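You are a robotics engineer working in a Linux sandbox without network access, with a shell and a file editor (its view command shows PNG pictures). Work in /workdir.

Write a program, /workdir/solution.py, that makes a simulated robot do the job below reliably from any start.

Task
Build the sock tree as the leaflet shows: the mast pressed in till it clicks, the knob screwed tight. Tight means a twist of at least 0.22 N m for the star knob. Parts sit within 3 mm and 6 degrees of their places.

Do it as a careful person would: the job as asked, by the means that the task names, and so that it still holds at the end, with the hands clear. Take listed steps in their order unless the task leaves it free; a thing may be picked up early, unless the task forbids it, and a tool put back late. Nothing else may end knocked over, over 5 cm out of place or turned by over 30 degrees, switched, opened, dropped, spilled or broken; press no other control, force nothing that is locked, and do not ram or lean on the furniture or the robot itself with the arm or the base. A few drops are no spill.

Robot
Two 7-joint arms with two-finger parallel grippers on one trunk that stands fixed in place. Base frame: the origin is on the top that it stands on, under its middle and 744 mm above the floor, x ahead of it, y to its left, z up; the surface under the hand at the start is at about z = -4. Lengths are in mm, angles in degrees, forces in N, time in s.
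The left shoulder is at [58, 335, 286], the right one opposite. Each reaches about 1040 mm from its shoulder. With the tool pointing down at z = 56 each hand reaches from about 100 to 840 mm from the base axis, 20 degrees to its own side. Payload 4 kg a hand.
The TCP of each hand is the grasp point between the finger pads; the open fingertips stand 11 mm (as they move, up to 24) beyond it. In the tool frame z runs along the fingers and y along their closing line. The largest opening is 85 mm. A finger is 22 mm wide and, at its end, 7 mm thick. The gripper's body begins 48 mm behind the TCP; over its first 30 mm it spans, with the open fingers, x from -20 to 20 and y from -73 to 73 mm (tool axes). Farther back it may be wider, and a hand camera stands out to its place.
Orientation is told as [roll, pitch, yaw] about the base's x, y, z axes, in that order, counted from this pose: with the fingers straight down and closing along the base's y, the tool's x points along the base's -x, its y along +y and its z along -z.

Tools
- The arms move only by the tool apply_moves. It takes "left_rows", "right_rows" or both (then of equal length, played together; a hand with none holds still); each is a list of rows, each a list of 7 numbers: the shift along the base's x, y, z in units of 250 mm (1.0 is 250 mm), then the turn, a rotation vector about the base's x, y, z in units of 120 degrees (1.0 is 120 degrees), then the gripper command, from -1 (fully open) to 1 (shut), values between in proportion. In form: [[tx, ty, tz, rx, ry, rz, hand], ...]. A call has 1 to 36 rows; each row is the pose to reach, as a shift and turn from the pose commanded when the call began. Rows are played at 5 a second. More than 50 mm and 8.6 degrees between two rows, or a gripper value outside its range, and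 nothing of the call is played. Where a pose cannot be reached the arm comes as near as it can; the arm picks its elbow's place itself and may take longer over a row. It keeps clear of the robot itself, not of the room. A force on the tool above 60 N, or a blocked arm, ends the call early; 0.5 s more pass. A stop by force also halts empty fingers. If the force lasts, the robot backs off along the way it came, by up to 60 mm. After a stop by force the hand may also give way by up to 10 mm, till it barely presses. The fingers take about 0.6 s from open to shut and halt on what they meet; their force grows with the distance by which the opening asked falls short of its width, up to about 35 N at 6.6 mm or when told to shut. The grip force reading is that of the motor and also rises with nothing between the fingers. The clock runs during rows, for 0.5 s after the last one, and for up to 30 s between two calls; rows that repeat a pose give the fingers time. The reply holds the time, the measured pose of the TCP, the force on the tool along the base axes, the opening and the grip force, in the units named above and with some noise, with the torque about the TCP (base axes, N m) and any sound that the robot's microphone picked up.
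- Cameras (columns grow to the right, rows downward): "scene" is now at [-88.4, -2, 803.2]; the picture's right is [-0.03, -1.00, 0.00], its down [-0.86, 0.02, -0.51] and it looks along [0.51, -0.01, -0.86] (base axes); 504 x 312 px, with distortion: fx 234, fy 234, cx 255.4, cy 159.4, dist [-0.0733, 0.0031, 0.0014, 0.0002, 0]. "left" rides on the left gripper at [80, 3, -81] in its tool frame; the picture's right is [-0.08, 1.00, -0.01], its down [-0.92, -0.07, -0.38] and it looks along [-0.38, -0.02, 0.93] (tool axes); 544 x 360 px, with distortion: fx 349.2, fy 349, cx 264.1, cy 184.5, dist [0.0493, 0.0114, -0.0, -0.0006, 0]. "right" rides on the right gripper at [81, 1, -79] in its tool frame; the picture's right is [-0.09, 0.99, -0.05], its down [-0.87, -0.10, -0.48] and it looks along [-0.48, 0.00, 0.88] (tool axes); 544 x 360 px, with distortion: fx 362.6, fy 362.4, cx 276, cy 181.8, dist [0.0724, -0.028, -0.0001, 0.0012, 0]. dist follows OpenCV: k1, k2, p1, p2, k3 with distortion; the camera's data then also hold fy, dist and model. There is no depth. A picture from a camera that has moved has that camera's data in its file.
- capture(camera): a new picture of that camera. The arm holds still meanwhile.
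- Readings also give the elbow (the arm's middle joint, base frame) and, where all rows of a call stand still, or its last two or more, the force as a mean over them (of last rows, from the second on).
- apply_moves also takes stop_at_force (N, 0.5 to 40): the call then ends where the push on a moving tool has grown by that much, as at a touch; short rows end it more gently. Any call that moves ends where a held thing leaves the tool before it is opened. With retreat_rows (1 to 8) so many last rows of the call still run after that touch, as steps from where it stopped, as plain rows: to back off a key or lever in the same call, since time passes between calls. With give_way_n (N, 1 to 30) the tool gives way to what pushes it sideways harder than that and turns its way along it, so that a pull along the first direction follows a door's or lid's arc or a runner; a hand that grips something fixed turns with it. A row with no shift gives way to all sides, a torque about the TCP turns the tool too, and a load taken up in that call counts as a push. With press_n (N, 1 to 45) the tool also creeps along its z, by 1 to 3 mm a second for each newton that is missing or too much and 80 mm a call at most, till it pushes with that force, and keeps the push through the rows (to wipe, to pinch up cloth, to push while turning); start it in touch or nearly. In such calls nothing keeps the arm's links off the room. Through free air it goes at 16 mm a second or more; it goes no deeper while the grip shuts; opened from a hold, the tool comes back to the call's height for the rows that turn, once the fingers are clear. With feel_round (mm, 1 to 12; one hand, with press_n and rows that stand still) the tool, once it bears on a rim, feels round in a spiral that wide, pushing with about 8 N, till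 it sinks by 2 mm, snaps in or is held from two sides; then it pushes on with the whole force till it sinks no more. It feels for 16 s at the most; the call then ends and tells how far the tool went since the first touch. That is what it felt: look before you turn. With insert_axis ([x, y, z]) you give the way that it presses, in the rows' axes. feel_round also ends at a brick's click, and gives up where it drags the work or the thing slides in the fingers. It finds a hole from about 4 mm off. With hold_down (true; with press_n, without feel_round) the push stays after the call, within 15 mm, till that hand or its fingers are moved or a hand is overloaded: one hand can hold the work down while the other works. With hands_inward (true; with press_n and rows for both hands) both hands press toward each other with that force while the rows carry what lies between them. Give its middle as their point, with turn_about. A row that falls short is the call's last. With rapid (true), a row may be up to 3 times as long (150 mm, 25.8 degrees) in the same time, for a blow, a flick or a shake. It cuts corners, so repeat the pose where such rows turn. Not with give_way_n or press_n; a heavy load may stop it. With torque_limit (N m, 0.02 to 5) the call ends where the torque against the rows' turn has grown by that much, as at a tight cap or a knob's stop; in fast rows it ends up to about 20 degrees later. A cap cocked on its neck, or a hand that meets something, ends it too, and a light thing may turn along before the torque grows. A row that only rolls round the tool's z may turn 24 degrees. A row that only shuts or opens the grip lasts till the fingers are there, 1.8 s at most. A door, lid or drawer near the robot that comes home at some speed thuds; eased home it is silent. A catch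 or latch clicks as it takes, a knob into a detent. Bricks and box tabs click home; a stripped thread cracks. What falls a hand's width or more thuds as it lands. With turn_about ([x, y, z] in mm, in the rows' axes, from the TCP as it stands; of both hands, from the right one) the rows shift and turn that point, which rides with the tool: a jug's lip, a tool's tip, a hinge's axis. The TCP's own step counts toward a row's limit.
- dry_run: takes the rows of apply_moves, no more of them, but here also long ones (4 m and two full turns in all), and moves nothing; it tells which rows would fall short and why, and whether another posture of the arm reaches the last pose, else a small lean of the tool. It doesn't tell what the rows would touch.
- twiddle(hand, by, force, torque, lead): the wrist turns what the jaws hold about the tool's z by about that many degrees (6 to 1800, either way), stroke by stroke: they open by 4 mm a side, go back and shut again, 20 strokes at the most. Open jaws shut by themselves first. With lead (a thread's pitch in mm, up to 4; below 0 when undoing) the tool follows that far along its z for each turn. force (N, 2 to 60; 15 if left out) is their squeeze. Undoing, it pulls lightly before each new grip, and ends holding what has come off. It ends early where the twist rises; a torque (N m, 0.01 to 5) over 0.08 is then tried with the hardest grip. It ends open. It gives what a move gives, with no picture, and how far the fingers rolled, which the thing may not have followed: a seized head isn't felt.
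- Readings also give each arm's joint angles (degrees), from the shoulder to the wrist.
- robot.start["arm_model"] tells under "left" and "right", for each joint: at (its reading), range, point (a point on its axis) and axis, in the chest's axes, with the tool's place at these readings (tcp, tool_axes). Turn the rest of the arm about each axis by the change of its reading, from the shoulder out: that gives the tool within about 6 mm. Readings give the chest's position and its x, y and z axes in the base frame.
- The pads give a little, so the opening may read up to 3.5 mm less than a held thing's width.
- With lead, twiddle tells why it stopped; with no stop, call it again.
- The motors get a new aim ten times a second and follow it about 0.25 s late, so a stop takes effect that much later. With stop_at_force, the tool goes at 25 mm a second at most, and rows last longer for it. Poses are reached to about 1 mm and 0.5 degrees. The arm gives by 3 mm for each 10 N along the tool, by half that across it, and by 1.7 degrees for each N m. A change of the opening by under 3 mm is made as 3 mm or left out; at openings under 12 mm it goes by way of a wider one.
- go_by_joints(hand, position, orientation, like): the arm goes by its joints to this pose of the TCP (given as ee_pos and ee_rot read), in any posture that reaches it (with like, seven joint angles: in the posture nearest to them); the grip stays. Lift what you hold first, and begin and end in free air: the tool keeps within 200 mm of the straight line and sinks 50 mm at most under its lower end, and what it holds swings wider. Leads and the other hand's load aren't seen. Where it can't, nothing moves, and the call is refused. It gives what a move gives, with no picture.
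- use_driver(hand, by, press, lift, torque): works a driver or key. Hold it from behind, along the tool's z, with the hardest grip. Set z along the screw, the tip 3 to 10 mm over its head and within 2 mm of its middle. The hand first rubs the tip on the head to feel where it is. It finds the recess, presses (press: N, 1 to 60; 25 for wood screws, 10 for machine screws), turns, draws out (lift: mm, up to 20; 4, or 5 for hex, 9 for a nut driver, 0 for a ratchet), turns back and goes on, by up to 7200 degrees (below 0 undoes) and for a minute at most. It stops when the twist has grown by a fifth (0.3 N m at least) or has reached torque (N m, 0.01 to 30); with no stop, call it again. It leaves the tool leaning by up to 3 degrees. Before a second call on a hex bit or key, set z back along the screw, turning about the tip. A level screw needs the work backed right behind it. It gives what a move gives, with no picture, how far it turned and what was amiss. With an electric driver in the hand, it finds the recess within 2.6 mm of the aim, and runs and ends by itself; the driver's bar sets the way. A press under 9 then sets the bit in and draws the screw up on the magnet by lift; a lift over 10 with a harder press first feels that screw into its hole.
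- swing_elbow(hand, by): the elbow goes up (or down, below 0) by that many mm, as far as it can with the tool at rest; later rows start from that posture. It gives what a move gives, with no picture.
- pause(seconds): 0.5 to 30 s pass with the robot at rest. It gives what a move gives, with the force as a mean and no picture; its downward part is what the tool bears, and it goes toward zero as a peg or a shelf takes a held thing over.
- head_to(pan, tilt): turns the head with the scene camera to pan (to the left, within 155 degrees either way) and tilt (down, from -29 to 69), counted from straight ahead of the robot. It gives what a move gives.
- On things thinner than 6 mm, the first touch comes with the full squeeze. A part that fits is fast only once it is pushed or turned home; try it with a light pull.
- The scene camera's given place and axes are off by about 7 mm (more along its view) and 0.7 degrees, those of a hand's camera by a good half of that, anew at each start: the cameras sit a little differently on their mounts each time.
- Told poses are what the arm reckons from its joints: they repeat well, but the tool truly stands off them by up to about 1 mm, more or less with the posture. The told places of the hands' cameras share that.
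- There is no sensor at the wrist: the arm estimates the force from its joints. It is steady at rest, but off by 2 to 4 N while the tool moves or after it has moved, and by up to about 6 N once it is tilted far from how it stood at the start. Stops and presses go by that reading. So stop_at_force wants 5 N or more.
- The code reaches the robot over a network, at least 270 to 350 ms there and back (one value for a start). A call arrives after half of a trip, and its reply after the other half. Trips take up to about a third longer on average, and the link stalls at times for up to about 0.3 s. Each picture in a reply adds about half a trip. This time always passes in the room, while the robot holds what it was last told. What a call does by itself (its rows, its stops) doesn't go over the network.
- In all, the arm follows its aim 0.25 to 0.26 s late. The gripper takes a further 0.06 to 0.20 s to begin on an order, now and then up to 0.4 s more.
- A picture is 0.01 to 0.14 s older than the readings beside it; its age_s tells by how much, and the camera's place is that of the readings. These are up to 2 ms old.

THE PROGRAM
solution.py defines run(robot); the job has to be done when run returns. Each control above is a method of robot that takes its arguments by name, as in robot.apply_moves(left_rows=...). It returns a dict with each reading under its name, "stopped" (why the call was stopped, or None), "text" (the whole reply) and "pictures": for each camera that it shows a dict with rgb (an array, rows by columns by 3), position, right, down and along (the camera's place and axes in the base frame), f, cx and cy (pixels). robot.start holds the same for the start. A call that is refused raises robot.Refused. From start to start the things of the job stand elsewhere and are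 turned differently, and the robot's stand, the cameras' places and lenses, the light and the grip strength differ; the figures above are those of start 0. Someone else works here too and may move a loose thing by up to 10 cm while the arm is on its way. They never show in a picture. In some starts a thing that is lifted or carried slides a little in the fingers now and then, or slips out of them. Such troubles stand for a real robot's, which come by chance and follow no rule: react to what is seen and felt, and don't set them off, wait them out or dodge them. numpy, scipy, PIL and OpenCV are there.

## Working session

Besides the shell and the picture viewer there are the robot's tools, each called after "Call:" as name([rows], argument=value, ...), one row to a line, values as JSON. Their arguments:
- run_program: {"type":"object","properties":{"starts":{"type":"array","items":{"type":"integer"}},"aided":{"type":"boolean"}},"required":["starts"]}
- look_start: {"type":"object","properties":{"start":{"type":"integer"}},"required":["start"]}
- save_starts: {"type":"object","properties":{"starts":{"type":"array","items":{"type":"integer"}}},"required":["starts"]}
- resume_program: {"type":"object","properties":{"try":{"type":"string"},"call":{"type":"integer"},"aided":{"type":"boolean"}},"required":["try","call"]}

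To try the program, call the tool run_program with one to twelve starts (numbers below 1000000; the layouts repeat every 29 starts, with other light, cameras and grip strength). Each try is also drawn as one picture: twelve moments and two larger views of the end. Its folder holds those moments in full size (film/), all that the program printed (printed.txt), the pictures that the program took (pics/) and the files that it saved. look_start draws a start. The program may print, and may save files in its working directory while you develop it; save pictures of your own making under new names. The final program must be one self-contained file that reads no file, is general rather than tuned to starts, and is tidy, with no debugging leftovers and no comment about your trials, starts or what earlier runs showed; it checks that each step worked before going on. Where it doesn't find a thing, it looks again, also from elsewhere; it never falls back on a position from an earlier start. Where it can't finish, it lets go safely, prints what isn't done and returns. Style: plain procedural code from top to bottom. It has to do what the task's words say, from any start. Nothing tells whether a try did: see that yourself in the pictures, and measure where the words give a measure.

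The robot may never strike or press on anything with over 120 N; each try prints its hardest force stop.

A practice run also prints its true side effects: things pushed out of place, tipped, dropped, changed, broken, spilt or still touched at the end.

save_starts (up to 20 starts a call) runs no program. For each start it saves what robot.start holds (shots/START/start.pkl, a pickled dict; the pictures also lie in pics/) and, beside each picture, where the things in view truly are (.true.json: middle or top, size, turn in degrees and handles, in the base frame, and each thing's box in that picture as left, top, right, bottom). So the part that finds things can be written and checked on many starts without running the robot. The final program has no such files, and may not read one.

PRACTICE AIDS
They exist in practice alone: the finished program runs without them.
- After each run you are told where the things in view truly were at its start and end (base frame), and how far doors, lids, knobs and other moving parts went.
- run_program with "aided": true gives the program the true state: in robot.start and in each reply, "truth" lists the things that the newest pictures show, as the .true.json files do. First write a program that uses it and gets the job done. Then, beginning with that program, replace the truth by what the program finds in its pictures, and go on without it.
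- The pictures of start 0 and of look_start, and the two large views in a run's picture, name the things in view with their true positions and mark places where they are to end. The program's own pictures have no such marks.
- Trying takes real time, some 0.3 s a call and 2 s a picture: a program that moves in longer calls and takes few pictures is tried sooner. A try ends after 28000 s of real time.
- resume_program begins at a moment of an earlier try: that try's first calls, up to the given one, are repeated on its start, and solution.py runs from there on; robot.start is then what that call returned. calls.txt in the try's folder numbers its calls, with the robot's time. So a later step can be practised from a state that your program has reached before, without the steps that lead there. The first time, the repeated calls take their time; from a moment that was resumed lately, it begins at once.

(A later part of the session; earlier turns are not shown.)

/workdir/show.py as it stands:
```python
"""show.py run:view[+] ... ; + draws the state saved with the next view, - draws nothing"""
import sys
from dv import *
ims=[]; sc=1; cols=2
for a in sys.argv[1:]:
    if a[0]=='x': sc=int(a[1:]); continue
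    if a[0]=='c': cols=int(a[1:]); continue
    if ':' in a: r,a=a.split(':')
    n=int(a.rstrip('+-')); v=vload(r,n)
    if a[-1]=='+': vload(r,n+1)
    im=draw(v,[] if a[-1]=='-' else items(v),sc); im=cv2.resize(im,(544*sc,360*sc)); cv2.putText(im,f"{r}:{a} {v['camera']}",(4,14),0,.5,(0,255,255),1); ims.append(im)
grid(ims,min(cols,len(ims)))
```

View /workdir/tmp/a.png

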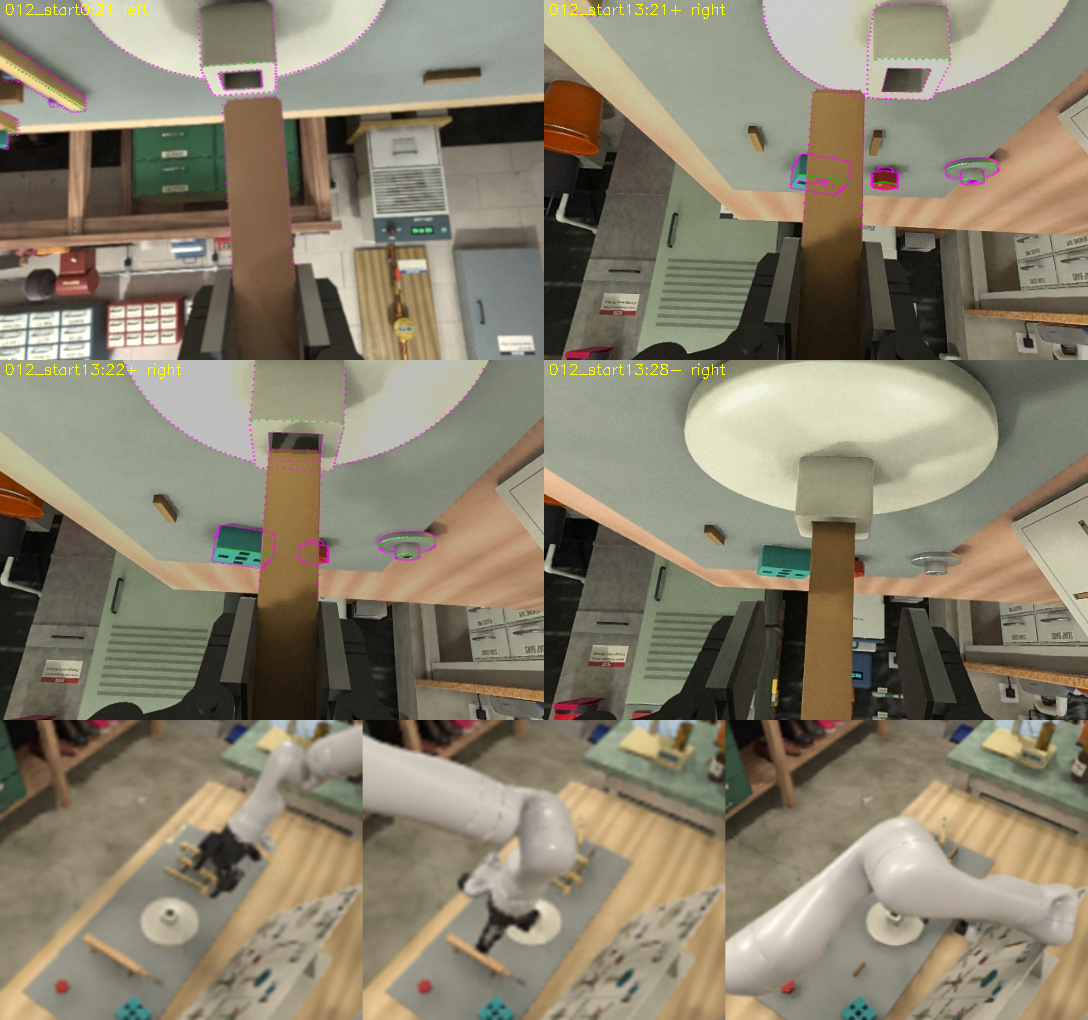

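```bash
cd /workdir && ls && wc -l src/*.py dev_tail.py dv.py show.py && cat src/a_base.py src/b_shapes.py
```

```text
build.py
collect.py
data
dev_tail.py
dv.py
ex1.py
ex2.py
ex3.py
ex4.py
kit0.py
lg.sh
lib0.py
pics
py
runs
shots
show.py
solution.py
src
start0
tile.py
tmp
  130 src/a_base.py
  102 src/b_shapes.py
  234 src/c_see.py
  279 src/d_move.py
  227 src/e_find.py
  160 src/f_look.py
  148 src/g_hand.py
  114 src/h_build.py
   75 dev_tail.py
   91 dv.py
   12 show.py
 1572 total
"""Builds the sock tree: mast into the foot, then hub, four drying arms, clamp disc and star knob.

Lengths are in mm and angles in degrees. A pose is a 4 x 4 matrix. A box is a 4 x 4 matrix too:
its columns are its three half edges and its middle.
"""
import itertools

import cv2
import numpy as np
from scipy.spatial.transform import Rotation

HANDS = ("left", "right")
OTHER = {"left": "right", "right": "left"}
SIDE = {"left": 1, "right": -1}
X, Y, Z = np.eye(3)
DOWN = np.diag([-1.0, 1.0, -1.0, 1.0])      # the tool with its fingers straight down
WIDE = 85.0                                 # the largest opening

RIG = {}        # the robot, its arm model and its newest readings
LENS = {}       # hand: its camera's data
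TOLD = {}       # hand: the pose of its camera in the tool frame, as the robot tells it
MOUNT = {}      # hand: that pose as measured
JAWS = {}       # hand: the opening last asked for
HELD = {}       # hand: the name of the part that it holds, its width and its seat (its pose in the tool frame)
SITE = {}       # the kit's scale, the height of board and table, and what stands fixed
PLACE = {}      # part: its pose as last seen
BUILT = []      # the parts that are in the tree


class Trouble(Exception):
    """A step did not work."""


def need(condition, complaint):
    if not condition:
        raise Trouble(complaint)


# ---------------------------------------------------------------- geometry

def norm(v):
    return np.linalg.norm(v, axis=-1)


def unit(v):
    v = np.asarray(v, float)
    return v / np.maximum(norm(v), 1e-9)[..., None]


def dot(a, b):
    return (a * b).sum(-1)


def across(v, axis):
    """What is left of v without its part along a unit axis."""
    return v - dot(v, axis)[..., None] * axis


def angle(a, b):
    return np.degrees(np.arccos(np.clip(dot(unit(a), unit(b)), -1, 1)))


def heading(degrees):
    return np.array([np.cos(np.radians(degrees)), np.sin(np.radians(degrees)), 0.0])


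def pose(at=(0, 0, 0), turn=(0, 0, 0)):
    """A pose from a place and a rotation vector."""
    result = np.eye(4)
    result[:3, :3] = cv2.Rodrigues(np.radians(np.asarray(turn, float)))[0]
    result[:3, 3] = at
    return result


def frame(at, z, x):
    """A pose with the given z axis and an x axis as near to the given one as can be."""
    result = pose(at)
    z = unit(z)
    x = unit(across(np.asarray(x, float), z))
    result[:3, :3] = np.array([x, np.cross(z, x), z]).T
    return result


def inv(a):
    return np.linalg.inv(a)


def shifted(a, by):
    return pose(by) @ a


def carry(a, points):
    return np.asarray(points, float) @ a[:3, :3].T + a[:3, 3]


def turn_between(a, b):
    """The rotation vector, in the base's axes, that takes pose a to pose b."""
    return Rotation.from_matrix(b[:3, :3] @ a[:3, :3].T).as_rotvec(degrees=True)


def box(x, y, z):
    """The box that spans these three ranges."""
    ranges = np.array([x, y, z], float)
    result = np.diag([*np.abs(ranges[:, 1] - ranges[:, 0]) / 2, 1])
    result[:3, 3] = ranges.mean(1)
    return result


def beam(a, b, half_x, half_y, x=X):
    """The box round the line from a to b."""
    along = np.subtract(b, a)
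    return frame(a, along, x) @ box((-half_x, half_x), (-half_y, half_y), (0, norm(along)))


def gaps(movers, others, most=40.0):
    """For each set of boxes in movers, its least distance from the other boxes (below 0: overlap)."""
    a = movers.reshape(-1, 4, 4)
    spread_a, spread_b = np.abs(a[:, :3, :3]).sum(2), np.abs(others[:, :3, :3]).sum(2)
    apart = np.abs(a[:, None, :3, 3] - others[None, :, :3, 3]) - spread_a[:, None] - spread_b[None]
    i, j = np.nonzero(apart.max(2) < most)
    halves = np.concatenate([a[i, :3, :3], others[j, :3, :3]], 2)
    faces = unit(halves.transpose(0, 2, 1))
    skew = np.cross(faces[:, :3, None], faces[:, None, 3:]).reshape(-1, 9, 3)
    axes = np.concatenate([faces, unit(skew + 1e-7)], 1)
    between = np.abs(dot(axes, (a[i, :3, 3] - others[j, :3, 3])[:, None]))
    result = np.full(len(a), most)
    np.minimum.at(result, i, (between - np.abs(axes @ halves).sum(2)).max(1))
    return result.reshape(movers.shape[:-2]).min(-1)


# ---------------------------------------------------------------- the kit's shapes, at scale 1

def ring(radius, count=24, x=0.0):
    turns = np.arange(count) * 2 * np.pi / count
    return np.array([x + radius * np.cos(turns), radius * np.sin(turns)]).T


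def oblong(half_x, half_y, x=0.0, y=0.0, cut=0.0):
    corners = []
    for a, b in ((1, 1), (-1, 1), (-1, -1), (1, -1)):
        pair = [(a * half_x, b * (half_y - cut)), (a * (half_x - cut), b * half_y)][::a * b]
        corners += pair if cut else pair[:1]
    return np.array(corners) + (x, y)


def square(half, **more):
    return oblong(half, half, **more)


SOCKET_TOP, SHOULDER, STUD_TIP = 44.8, 168.1, 229.6     # heights on the foot and along the mast
HUB_HIGH, HOLE_OUT = 24.0, 18.9                         # the hub, and its outer holes from its middle
BAR_HIGH, LEG_LONG, PEGS = 11.6, 19.7, (79.9, 126.8)    # a drying arm; x runs from its leg along its bar
DISC_HIGH, KNOB_HIGH = 17.9, 21.7
BOARD_THICK = 8.8

# Each thing is a set of upright prisms: colour, outline, lower and upper end.
# A hole is drawn where it opens, at the second height.
KIT = {
    "foot": [("white", ring(74.4, 72), 0, 11), ("white", square(17.6, cut=2), 14, SOCKET_TOP),
             ("hole", square(10.3), 14, SOCKET_TOP)],
    "mast": [("wood", square(9.9), 0, SHOULDER), ("wood", square(5.95), SHOULDER, 191.3),
             ("steel", ring(3.75, 12), 191.3, STUD_TIP)],
    "hub": [("teal", square(28.75, cut=2.7), 0, HUB_HIGH), ("hole", square(6.35), 0, HUB_HIGH),
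            *[("hole", square(5.3, x=x, y=y), 0, HUB_HIGH) for x, y in ring(HOLE_OUT, 4)]],
    "arm": [("wood", oblong(70.45, 5.8, x=64), 0, BAR_HIGH), ("wood", square(4.87), -LEG_LONG, 0),
            *[("teal", ring(2.8, 10, x), BAR_HIGH, 24.1) for x in PEGS]],
    "disc": [("white", ring(26.4, 48), 0, 6.5), ("white", ring(11.5), 6.5, DISC_HIGH),
             ("hole", ring(4.5, 16), 0, DISC_HIGH), ("hole", ring(4.5, 16), DISC_HIGH, 0)],
    "knob": [("red", ring(15.55 + 1.2 * np.cos(np.arange(36) * np.pi / 3), 36), 6, 19.9), ("red", ring(8.8, 16), 0, 6),
             ("hole", ring(11.2), 0, 20.5), ("hole", ring(4, 16), 6, 0)],
    "board": [("white", oblong(355, 153), -BOARD_THICK, 0),
              *[("wood", oblong(80, 4.5, x=240, y=y), 0, 21) for y in (-37, 37)],
              *[("wood", oblong(22, 4, x=-165, y=y), 0, 8) for y in (-37, 80)]],
    "leaflet": [("white", oblong(210, 148.5, y=148.5), -1, 0)],
}
ARMS = ("arm 1", "arm 2", "arm 3", "arm 4")
SHAPES = {}


def kind(name):
    return name.split()[0]


def make_shape(pieces, scale, spacing):
    """Boxes, bounding planes and points along the edges of a thing made of upright prisms."""
    boxes, solids, edges = [], [], []
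    for number, (colour, outline, low, high) in enumerate(pieces):
        low, high = low * scale, high * scale
        corners = np.c_[outline * scale, np.zeros(len(outline))]
        following = np.roll(corners, -1, 0)
        walls = unit(np.cross(following - corners, Z))
        lines = []
        for a, b, wall, before in zip(corners, following, walls, np.roll(walls, 1, 0)):
            if colour == "hole":
                face = Z if high > low else -Z
                lines.append((a + high * Z, b + high * Z, face, -face, -wall))
            else:
                lines += [(a + high * Z, b + high * Z, wall, Z, wall + Z),
                          (a + low * Z, b + low * Z, wall, -Z, wall - Z),
                          (a + low * Z, a + high * Z, wall, before, wall + before)]
        for a, b, face, other_face, outward in lines:
            count = max(1, int(norm(b - a) / spacing + 0.4))
            edges += [(a + (b - a) * (k + 0.5) / count, unit(b - a), face, other_face, outward, number, colour)
                      for k in range(count)]
        if colour != "hole":
            solids.append(np.vstack([np.c_[walls, -dot(walls, corners)], [0, 0, 1, -high], [0, 0, -1, low]]))
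            bounds = box(*np.array([corners.min(0), corners.max(0)]).T[:2], (low, high))
            if len(corners) > 20:
                boxes += [pose(turn=Z * turn) @ bounds @ np.diag([1, 0.27, 1, 1]) for turn in range(0, 180, 30)]
            else:
                boxes.append(bounds)
    names = ("points", "tangents", "faces", "other faces", "outward", "piece", "colour")
    return dict(zip(names, map(np.array, zip(*edges))), boxes=np.array(boxes), solids=solids)


def shape(name):
    key = kind(name), SITE["scale"]
    if key not in SHAPES:
        scale, spacing = (1.0, 8.0) if name in ("board", "leaflet") else (SITE["scale"], 3.0)
        SHAPES[key] = make_shape(KIT[kind(name)], scale, spacing)
    return SHAPES[key]


def middle(name):
    points = shape(name)["points"]
    return (points.min(0) + points.max(0)) / 2


def centre(name, at):
    return carry(at, middle(name))
```

```bash
cd /workdir && cat src/c_see.py src/d_move.py
```

```text
# ---------------------------------------------------------------- pictures

def make_view(picture, camera):
    """A picture with its lens, the camera's pose and the boxes of the hand that may be in its way."""
    view = dict(picture, camera=camera, own=np.zeros((0, 4, 4)))
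    view["eye"] = frame(picture["position"], picture["along"], picture["right"])
    if camera in HANDS:
        view["tool"] = view["eye"] @ inv(TOLD[camera])
        view["own"] = view["tool"] @ finger_boxes(opening_of(camera))
    return develop(view)


def develop(view):
    """Brings a view in line with what is known of its camera's place and colour cast."""
    gain = SITE["gain"].get(view["camera"], np.full(3, 1 / 128))
    view["image"] = cv2.GaussianBlur((view["rgb"] * gain).astype(np.float32), (0, 0), 0.7)
    if view["camera"] in HANDS:
        view["eye"] = view["tool"] @ MOUNT[view["camera"]]
    return view


def snap(camera):
    return make_view(RIG["robot"].capture(camera=camera)["pictures"][camera], camera)


def distort(view, x, y):
    k1, k2, p1, p2, k3 = view["dist"]
    r2 = np.minimum(x * x + y * y, 3.0)
    radial = 1 + r2 * (k1 + r2 * (k2 + r2 * k3))
    return np.stack([x * radial + 2 * p1 * x * y + p2 * (r2 + 2 * x * x),
                     y * radial + 2 * p2 * x * y + p1 * (r2 + 2 * y * y)], -1)


def project(view, points, eye=None):
    eye = view["eye"] if eye is None else eye
    local = (points - eye[:3, 3]) @ eye[:3, :3]
    flat = np.clip(local[..., :2] / np.maximum(local[..., 2:], 1e-3), -4, 4)
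    return distort(view, flat[..., 0], flat[..., 1]) * (view["f"], view["fy"]) + (view["cx"], view["cy"])


def rays(view, pixels):
    wanted = (np.asarray(pixels, float) - (view["cx"], view["cy"])) / (view["f"], view["fy"])
    flat = wanted
    for _ in range(12):
        flat = flat + wanted - distort(view, flat[..., 0], flat[..., 1])
    return unit(np.concatenate([flat, np.ones_like(flat[..., :1])], -1) @ view["eye"][:3, :3].T)


def at_height(view, pixels, height):
    eye, way = view["eye"][:3, 3], rays(view, pixels)
    return eye + way * (height - eye[2]) / np.minimum(way[..., 2:], -1e-3)


def sample(image, pixels):
    """The picture's values between its pixels."""
    flat = pixels.reshape(-1, 2).astype(np.float32)
    padded = np.zeros((len(flat) // 1024 + 1, 1024, 2), np.float32)
    padded.reshape(-1, 2)[:len(flat)] = flat
    values = cv2.remap(image, padded, None, cv2.INTER_LINEAR, borderMode=cv2.BORDER_REPLICATE)
    return values.reshape(-1, *image.shape[2:])[:len(flat)].reshape(pixels.shape[:-1] + image.shape[2:])


def in_picture(view, pixels, margin=3):
    return ((pixels > margin) & (pixels < np.array(view["rgb"].shape[1::-1]) - 1 - margin)).all(-1)


def behind(points, eye, solids):
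    """Which points are hidden from the eye by convex solids, each given by its planes."""
    if not len(solids) or not len(points):
        return np.zeros(len(points), bool)
    planes = np.concatenate(solids)
    firsts = np.cumsum([0] + [len(solid) for solid in solids[:-1]])
    near = points @ planes[:, :3].T + planes[:, 3] + 0.1 * norm(planes[:, :3])
    far = planes[:, :3] @ eye + planes[:, 3]
    crossing = near / (near - far + 1e-12)
    enters = np.maximum.reduceat(np.where(near > far, crossing, 0), firsts, 1)
    leaves = np.minimum.reduceat(np.where(near > far, 1, crossing), firsts, 1)
    return (np.maximum(enters, 0) < np.minimum(leaves, 1)).any(1)


def box_solids(boxes, grow=1.0):
    sides = inv(boxes)[:, :3]
    planes = np.concatenate([sides, -sides], 1)
    planes[..., 3] -= 1 + grow * norm(planes[..., :3])
    return list(planes)


def in_sight(view, points):
    solids = box_solids(np.concatenate([view["own"], SITE["screens"]]), 2.0)
    return in_picture(view, project(view, points)) & ~behind(points, view["eye"][:3, 3], solids)


def likeness(rgb, colour):
    """From 0 to 1, how well values fit a colour. The board's grey is (1, 1, 1)."""
    red, green, blue = np.moveaxis(np.log(np.maximum(rgb, 0) + 0.06), -1, 0)
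    if colour == "teal":
        measure = (green - red - 0.05) / 0.25
    elif colour == "red":
        measure = (red - green - 0.33) / 0.2
    elif colour == "wood":
        measure = (red - blue - 0.1) / 0.2
    elif colour == "white":
        measure = (0.4 - np.abs(red - blue) - np.abs(red - green) / 2) / 0.15
    else:
        measure = np.ones_like(red)
    return np.clip(measure, 0, 1)


# ---------------------------------------------------------------- fitting shapes to pictures

def visible_edges(form, at, view):
    """The edge points that the view shows: their numbers, pixels, outward normals, and which are outline."""
    eye = carry(inv(at), view["eye"][:3, 3])
    toward = unit(eye - form["points"])
    one, two = dot(toward, form["faces"]), dot(toward, form["other faces"])
    outline = (np.maximum(one, two) > 0) & (np.minimum(one, two) <= 0)
    outline &= (form["colour"] != "hole") | (one > 0.3)
    crease = (np.minimum(one, two) > 0.25) & (dot(form["faces"], form["other faces"]) < 0.5)
    index = np.nonzero(outline | crease)[0]
    index = index[in_sight(view, carry(at, form["points"][index]))]
    lifted = form["points"][index] + 0.15 * form["outward"][index] * (form["colour"][index] != "hole")[:, None]
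    index = index[~behind(lifted, eye, form["solids"])]
    points = form["points"][index]
    pixels = project(view, carry(at, points))
    tangents = project(view, carry(at, points + form["tangents"][index])) - pixels
    normals = unit(tangents[:, ::-1] * (1, -1))
    outward = project(view, carry(at, points + form["outward"][index])) - pixels
    return index, pixels, normals * np.where(dot(normals, outward) < 0, -1, 1)[:, None], outline[index]


def contrast(change, level):
    """The strength of a change of colour; a change of hue counts for more than a shadow's."""
    relative = change / (level + 0.15)
    shade = relative.mean(-1)
    return np.sqrt(shade ** 2 + 4 * ((relative - shade[..., None]) ** 2).sum(-1))


def match_edges(form, at, view, reach):
    """Looks for each visible edge point along its normal, up to reach pixels either way."""
    index, pixels, normals, outline = visible_edges(form, at, view)
    steps = np.arange(-np.ceil(reach) - 3, np.ceil(reach) + 3.1, 0.5)
    lines = pixels[:, None] + normals[:, None] * steps[:, None]
    sideways = (normals[:, ::-1] * (1.2, -1.2))[:, None]
    strips = sample(view["image"], np.array([lines - sideways, lines, lines + sideways]))
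    profile = strips.mean(0)
    level = profile.mean(1, keepdims=True)
    strength = contrast(profile[:, 7:-3] - profile[:, 3:-7], level) / 2
    skew = contrast(strips[2, :, 6:-6] - strips[0, :, 6:-6], level) / 2.4
    before, peak, after = strength[:, :-2], strength[:, 1:-1], strength[:, 2:]
    inner, outer, steps = profile[:, 2:-10], profile[:, 10:-2], steps[6:-6]
    worth = np.clip((peak - 1.5 * skew) / (peak + 0.015), 0, 1) * (peak >= before) * (peak > after)
    for colour in set(form["colour"][index]):
        these = form["colour"][index] == colour
        if colour == "hole":
            worth[these] *= inner[these].sum(-1) > outer[these].sum(-1)
        else:
            worth[these] *= 0.15 + 0.85 * likeness(inner[these], colour)
            if colour in ("teal", "red", "wood"):
                worth[these & outline] *= 1 - 0.3 * likeness(outer[these & outline], colour)
    best = np.arange(len(index)), (worth * np.exp(-0.5 * (steps / reach) ** 2)).argmax(1)
    bend = np.minimum(before[best] + after[best] - 2 * peak[best], -1e-9)
    offset = steps[best[1]] + np.clip(0.25 * (before[best] - after[best]) / bend, -0.5, 0.5)
    return dict(view=view, piece=form["piece"][index], points=form["points"][index], normals=normals, offset=offset,
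                found=pixels + normals * offset[:, None], worth=worth[best], outline=outline)


def misses(match, at, eye=None):
    return dot(project(match["view"], carry(at, match["points"]), eye) - match["found"], match["normals"])


def settle(residuals, worth, start, spread, width):
    """Robust least squares. The unknowns are expected within their spread of zero."""
    x = np.array(start, float)
    for _ in range(3):
        now = residuals(x)
        slope = np.array([residuals(x + 0.01 * step) - now for step in np.eye(len(x))]) / 0.01
        weighted = slope * worth / (1 + (now / width) ** 2) ** 2 / max(width, 1.0) ** 2
        x -= np.linalg.solve(weighted @ slope.T + np.diag(1 / np.square(spread)), weighted @ now + x / np.square(spread))
    return x


def support(matches):
    """From 0 to 1, how much of a shape's outline the pictures bear out. Small pieces count for more than their share."""
    hits = np.concatenate([(m["worth"] * np.exp(-0.5 * (m["offset"] / 1.2) ** 2))[m["outline"]] for m in matches])
    pieces = np.concatenate([m["piece"][m["outline"]] for m in matches])
    weights = 1 / np.sqrt(np.bincount(pieces)[pieces])
    return hits @ weights / (weights.sum() + 0.6)


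def fit(form, at, views, reaches=(8, 5, 3, 2, 2), spread=(5, 5, 5, 5, 5, 5), pivot=None):
    """Moves a shape till its edges lie on the pictures'. Gives its pose and its support.

    The spread tells how far it may shift along, and turn about, the axes of the pivot
    (the base's axes through the shape's middle, if none is given); two more numbers
    let it stretch by so many percent along the first two.
    """
    pivot = pose(carry(at, form["points"].mean(0))) if pivot is None else pivot
    rest, x = inv(pivot) @ at, np.zeros(len(spread))

    def moved(x):
        stretch = np.ones(4)
        stretch[:len(x) - 6] += x[6:] / 100
        return pivot @ pose(x[:3], x[3:6]) * stretch @ rest

    for reach in reaches:
        matches = [match_edges(form, moved(x), view, reach) for view in views]
        worth = np.concatenate([m["worth"] * np.where(m["outline"], 1, 0.3) for m in matches])
        x = settle(lambda x: np.concatenate([misses(m, moved(x)) for m in matches]), worth, x, spread, 0.7 * reach)
    return moved(x), support([match_edges(form, moved(x), view, 2) for view in views])


def calibrate(views, foot):
    """Finds, from views of the foot, its pose, the kit's scale and how the hand cameras really sit."""
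    form, told = shape("foot"), dict(MOUNT)
    spread = np.array([20, 20, 20, 0.02, 0.02, 20, 10] + [1.5, 1.5, 1.5, 0.15, 0.15, 0.15] * 2)
    x = np.zeros(len(spread))

    def state(x):
        at = foot @ pose(x[:3], x[3:6]) @ np.diag([1 + x[6] / 100] * 3 + [1])
        return at, {hand: told[hand] @ pose(x[k:k + 3], x[k + 3:k + 6]) for hand, k in zip(HANDS, (7, 13))}

    def residuals(x):
        at, mounts = state(x)
        return np.concatenate([misses(m, at, m["view"]["tool"] @ mounts[m["view"]["camera"]]) for m in matches])

    for reach in (14, 10, 6, 4, 2, 2):
        at, mounts = state(x)
        matches = [match_edges(form, at, dict(view, eye=view["tool"] @ mounts[view["camera"]]), reach) for view in views]
        x = settle(residuals, np.concatenate([m["worth"] for m in matches]), x, spread, 0.7 * reach)
    MOUNT.update(state(x)[1])
    SITE["scale"] *= 1 + x[6] / 100
    return foot @ pose(x[:3], x[3:6]), support(matches)


# ---------------------------------------------------------------- the robot's own shape and reach

def fingertip(opening):
    """How far the fingertips stand beyond the TCP."""
    return np.sqrt(57.0 ** 2 - (opening / 2 - 6) ** 2) - 32.8


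def finger_boxes(opening):
    tip, inner, boxes = fingertip(opening), opening / 2, []
    for s in (1, -1):
        boxes += [box((-11, 11), (s * inner, s * (inner + 7)), (tip - 38, tip)),
                  box((-9, 9), (s * (inner + 7), s * (inner + 13)), (tip - 38, tip - 6)),
                  box((-18, 18), (s * (inner + 1), s * (inner + 32)), (tip - 58, tip - 37)),
                  beam((0, s * (inner + 25), tip - 46), (0, s * (60 + inner / 6), -72 - inner / 2), 20, 8)]
    return np.array(boxes)


def hand_boxes(opening):
    """Fingers, palm, body, camera, wrist collar and wrist, in the tool frame."""
    return np.array([*finger_boxes(opening),
                     box((-20, 20), (-42, 42), (-85, -47)), box((-58, 40), (-42, 42), (-145, -80)),
                     box((60, 102), (-22, 22), (-122, -76)), box((0, 80), (-48, 48), (-172, -144)),
                     box((-42, 42), (-42, 42), (-260, -145)), box((-55, 55), (-55, 55), (-355, -260))])


def joint_frames(hand, joints):
    """The tool's pose, and each joint's axis and point, at these joint angles."""
    model = RIG["arm_model"][hand]
    chain = pose(RIG["chest position"])
    axes, points = np.zeros((7, 3)), np.zeros((7, 3))
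    for i, (axis, point, by) in enumerate(zip(model["axis"], model["point"], joints - model["at"])):
        axes[i], points[i] = chain[:3, :3] @ axis, carry(chain, point)
        step = pose(turn=np.multiply(axis, by))
        step[:3, 3] = point - step[:3, :3] @ point
        chain = chain @ step
    tool = pose(model["tcp"])
    tool[:3, :3] = np.transpose(model["tool_axes"])
    return chain @ tool, axes, points


def link_boxes(axes, points):
    return [beam(points[1], points[3], 62, 52, axes[3]), beam(points[3], points[5], 55, 45, axes[3])]


def shoulder(hand):
    return np.array([60.0, 330.0 * SIDE[hand], 286.0])


def strain(hand, tools):
    """How awkward tool poses are with the elbow up: 0 is easy, 100 or more is out of reach."""
    z, x = tools[..., :3, 2], tools[..., :3, 0]
    span = tools[..., :3, 3] - 310 * z - shoulder(hand)
    far = norm(span)
    lead = np.minimum((421 ** 2 - 314 ** 2 + far ** 2) / (2 * far), 420)[..., None]
    upper = lead * unit(span) + np.sqrt(421 ** 2 - lead ** 2) * unit(across(Z, unit(span)))
    fore = unit(span - upper)
    bend = angle(fore, z)
    twist = angle(across(z, fore), -across(upper, fore))
    roll = angle(x, across(fore, z))
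    shares = np.array([(far - 670) / 57, (320 - far) / 60, (bend - 98) / 15, (45 - bend) / 23,
                       (twist - 80) / 45, (roll - 130) / 36, (170 - dot(upper, unit(span * (1, 1, 0)))) / 120])
    return (np.clip(shares, 0, 1) ** 2).sum(0) + 100.0 * (shares.max(0) > 1)


def follow(hand, path, joints):
    """Follows a path with the least joint motion, as the arm does.

    Gives the last joint angles and the links' boxes on the way, or None where the arm cannot follow.
    """
    low, high = np.transpose(RIG["arm_model"][hand]["range"])
    low, high = np.minimum(low + 3, joints - 0.5), np.maximum(high - 3, joints + 0.5)
    tool, axes, points = joint_frames(hand, joints)
    links = []
    for goal in path:
        before = joints
        for _ in range(2):
            turn = cv2.Rodrigues(goal[:3, :3] @ tool[:3, :3].T)[0].ravel()
            miss = np.concatenate([goal[:3, 3] - tool[:3, 3], 200 * turn])
            slope = np.vstack([np.cross(axes, tool[:3, 3] - points).T, 200 * axes.T])
            joints = joints + np.degrees(slope.T @ np.linalg.solve(slope @ slope.T + 9 * np.eye(6), miss))
            tool, axes, points = joint_frames(hand, joints)
        if (norm(goal[:3, 3] - tool[:3, 3]) > 2 or np.abs(joints - before).max() > 30
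                or (joints < low).any() or (joints > high).any()):
            return None
        links.append(link_boxes(axes, points))
    return joints, np.array(links)


# ---------------------------------------------------------------- moving

def call(control, **arguments):
    reply = getattr(RIG["robot"], control)(**arguments)
    RIG.update(reply)
    return reply


def tool_pose(hand):
    result = pose(RIG[hand + "_ee_pos"])
    result[:3, :3] = Rotation.from_euler("xyz", RIG[hand + "_ee_rot"], degrees=True).as_matrix()
    return result @ DOWN


def joints_of(hand):
    return np.array(RIG[hand + "_joint angles"], float)


def opening_of(hand):
    return float(np.clip(RIG[hand + "_opening"], 0, WIDE))


def row(hand, shift=(0, 0, 0), turn=(0, 0, 0)):
    return [*map(float, np.divide(shift, 250)), *map(float, np.divide(turn, 120)), 1 - 2 * JAWS[hand] / WIDE]


def play(hand, rows, **options):
    return call("apply_moves", **{hand + "_rows": rows}, **options)


def set_jaws(hand, opening):
    JAWS[hand] = float(np.clip(opening, 0, WIDE))
    play(hand, [row(hand)])


def lean_and_yaw(tool):
    """A tool pose as six numbers: its place, its lean from straight down and its yaw."""
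    lean = unit(np.cross(-Z, tool[:3, 2])) * angle(-Z, tool[:3, 2])
    level = pose(turn=-lean) @ tool @ DOWN
    return np.array([*tool[:3, 3], *lean[:2], np.degrees(np.arctan2(level[1, 0], level[0, 0]))])


def tool_from(six):
    return pose(six[:3], (six[3], six[4], 0)) @ pose(turn=Z * six[5]) @ DOWN


def through(stations, step):
    """The tool poses, one for each row, on straight legs between stations of six numbers each."""
    path = []
    for a, b in zip(stations, stations[1:]):
        samples = [tool_from(a + (b - a) * share) for share in (0, 0.01, 0.5, 0.51, 0.99, 1)]
        turn = 100 * max(norm(turn_between(samples[k], samples[k + 1])) for k in (0, 2, 4))
        count = int(np.ceil(max(norm(b[:3] - a[:3]) / step, turn / 8.2)))
        path += [tool_from(a + (b - a) * k / count) for k in range(1, count + 1)]
    return path or [tool_from(stations[-1])]


def line(start, goal, step):
    a, b = lean_and_yaw(start), lean_and_yaw(goal)
    b[5] = a[5] + (b[5] - a[5] + 180) % 360 - 180
    return through([a, b], step)


def drive(hand, path, **options):
    """Plays a path; tells whether it ran to its end."""
    start = tool_pose(hand)
    for first in range(0, len(path), 36):
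        part = path[first:first + 36]
        rows = [row(hand, goal[:3, 3] - start[:3, 3], turn_between(start, goal)) for goal in part]
        if play(hand, rows, **options)["stopped"]:
            return False
        start = part[-1]
    return True


def slide(hand, goal, step=25.0, **options):
    """A short straight move that comes to rest."""
    return drive(hand, line(tool_pose(hand), goal, step) + [goal], **options)


def load_boxes(hand):
    """The hand and what it holds, in the tool frame."""
    boxes = hand_boxes(opening_of(hand))
    if hand in HELD:
        boxes = np.concatenate([boxes, HELD[hand]["seat"] @ shape(HELD[hand]["name"])["boxes"]])
    return boxes


def room_boxes(without=()):
    """What stands fixed and the parts that no hand holds."""
    held = [hold["name"] for hold in HELD.values()]
    parts = [at @ shape(name)["boxes"] for name, at in PLACE.items() if name not in (*without, *held)]
    return np.concatenate([*SITE["fixed"].values(), *parts])


def obstacles(hand, without=()):
    other = OTHER[hand]
    links = link_boxes(*joint_frames(other, joints_of(other))[1:])
    return np.concatenate([room_boxes(without), tool_pose(other) @ load_boxes(other), links])


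def within_reach(hand, six):
    """The station drawn toward the shoulder, or off it, at the same height till the wrist gets there."""
    span = carry(tool_from(six), -310 * Z) - shoulder(hand)
    level = norm(span[:2])
    nearest = np.interp(span[2], (150, 300, 400), (300, 390, 410))
    wanted = np.clip(level, nearest, np.sqrt(max(705 ** 2 - span[2] ** 2, nearest ** 2)))
    return six + np.r_[span[:2] * (wanted / level - 1), np.zeros(4)]


def ways(hand, start, goal):
    """Lists of stations from start to goal, the low and direct ones first."""
    a, b = lean_and_yaw(start), lean_and_yaw(goal)
    short = (b[5] - a[5] + 180) % 360 - 180
    top = max(a[2], b[2])
    heights = [top] + [height for height in (110, 170, 240, 310, 380) if height > top + 20]
    ends = [np.r_[b[:5], a[5] + turn] for turn in (short, short - np.copysign(360, short))]
    for b in ends:
        yield [a, b]
        for height in heights:
            yield [a, *(within_reach(hand, np.r_[end[:2], height, end[3:]]) for end in (a, b)), b]
    random = np.random.default_rng(0)
    for trial in range(40):
        b, height = ends[trial % 2], random.choice(heights)
        middle = (a + b) / 2 * [1, 1, 0, 0.3, 0.3, 1] + random.normal(0, (100, 100, 0, 10, 10, 30))
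        stations = [within_reach(hand, np.r_[six[:2], height, six[3:]]) for six in (a, middle, b)]
        yield [a, *stations, b]


def route(hand, goal, onward=None):
    """A clear path to the goal from which the arm can go straight on to a further pose, or None."""
    start, load, others = tool_pose(hand), load_boxes(hand), obstacles(hand)
    first, last = gaps(np.array([start @ load, goal @ load]), others)
    tail = [] if onward is None else line(goal, onward, 30)
    for stations in ways(hand, start, goal):
        path = through(stations, 32 if hand in HELD else 45)
        fine = np.array(through(stations, 15))
        needed = np.minimum(first + 0.15 * norm(fine[:, :3, 3] - start[:3, 3]),
                            last + 0.15 * norm(fine[:, :3, 3] - goal[:3, 3]))
        if (gaps(fine[:, None] @ load, others, 20.0) < np.minimum(needed - 1.5, 18)).any():
            continue
        followed = follow(hand, path + tail, joints_of(hand))
        if followed and gaps(followed[1][:, 1:], others).min() > min(8, gaps(followed[1][:1, 1:], others)[0] - 3):
            return path
    return None


def lift_elbow(hand):
    """Brings the elbow up again when it has drifted to one side; tells whether it did."""
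    span = unit(carry(tool_pose(hand), -310 * Z) - shoulder(hand))
    if angle(across(RIG[hand + "_elbow"] - shoulder(hand), span), across(Z, span)) < 20:
        return False
    try:
        call("swing_elbow", hand=hand, by=200)
    except RIG["robot"].Refused:
        return False
    return True


def travel(hand, goal, onward=None):
    """Goes to the goal through free air, by way of an easy pose if need be; tells whether it got there."""
    if gaps((goal @ load_boxes(hand))[None], obstacles(hand))[0] < 2:
        return False
    path = route(hand, goal, onward)
    if path is None and lift_elbow(hand):
        path = route(hand, goal, onward)
    if path is None:
        for turn in (0, 40, -40):
            easy = tool_from([500, 200 * SIDE[hand], 340, 0, 0, lean_and_yaw(goal)[5] + turn])
            detour = route(hand, easy) if strain(hand, easy) < 1 and norm(easy - tool_pose(hand)).max() > 10 else None
            if detour and drive(hand, detour):
                lift_elbow(hand)
                path = route(hand, goal, onward)
                break
    if path is None or not drive(hand, path + [goal]):
        return False
    here = tool_pose(hand)
    return norm(here[:3, 3] - goal[:3, 3]) < 5 and norm(turn_between(here, goal)) < 3


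def park(hand):
    """Takes an empty hand up and out to its own side."""
    for x, y in ((470, 480), (500, 380), (360, 620)):
        goal = tool_from([x, y * SIDE[hand], 330, 0, 0, 170 * SIDE[hand]])
        if norm(tool_pose(hand)[:3, 3] - goal[:3, 3]) < 10:
            return
        if travel(hand, goal):
            lift_elbow(hand)
            return
```

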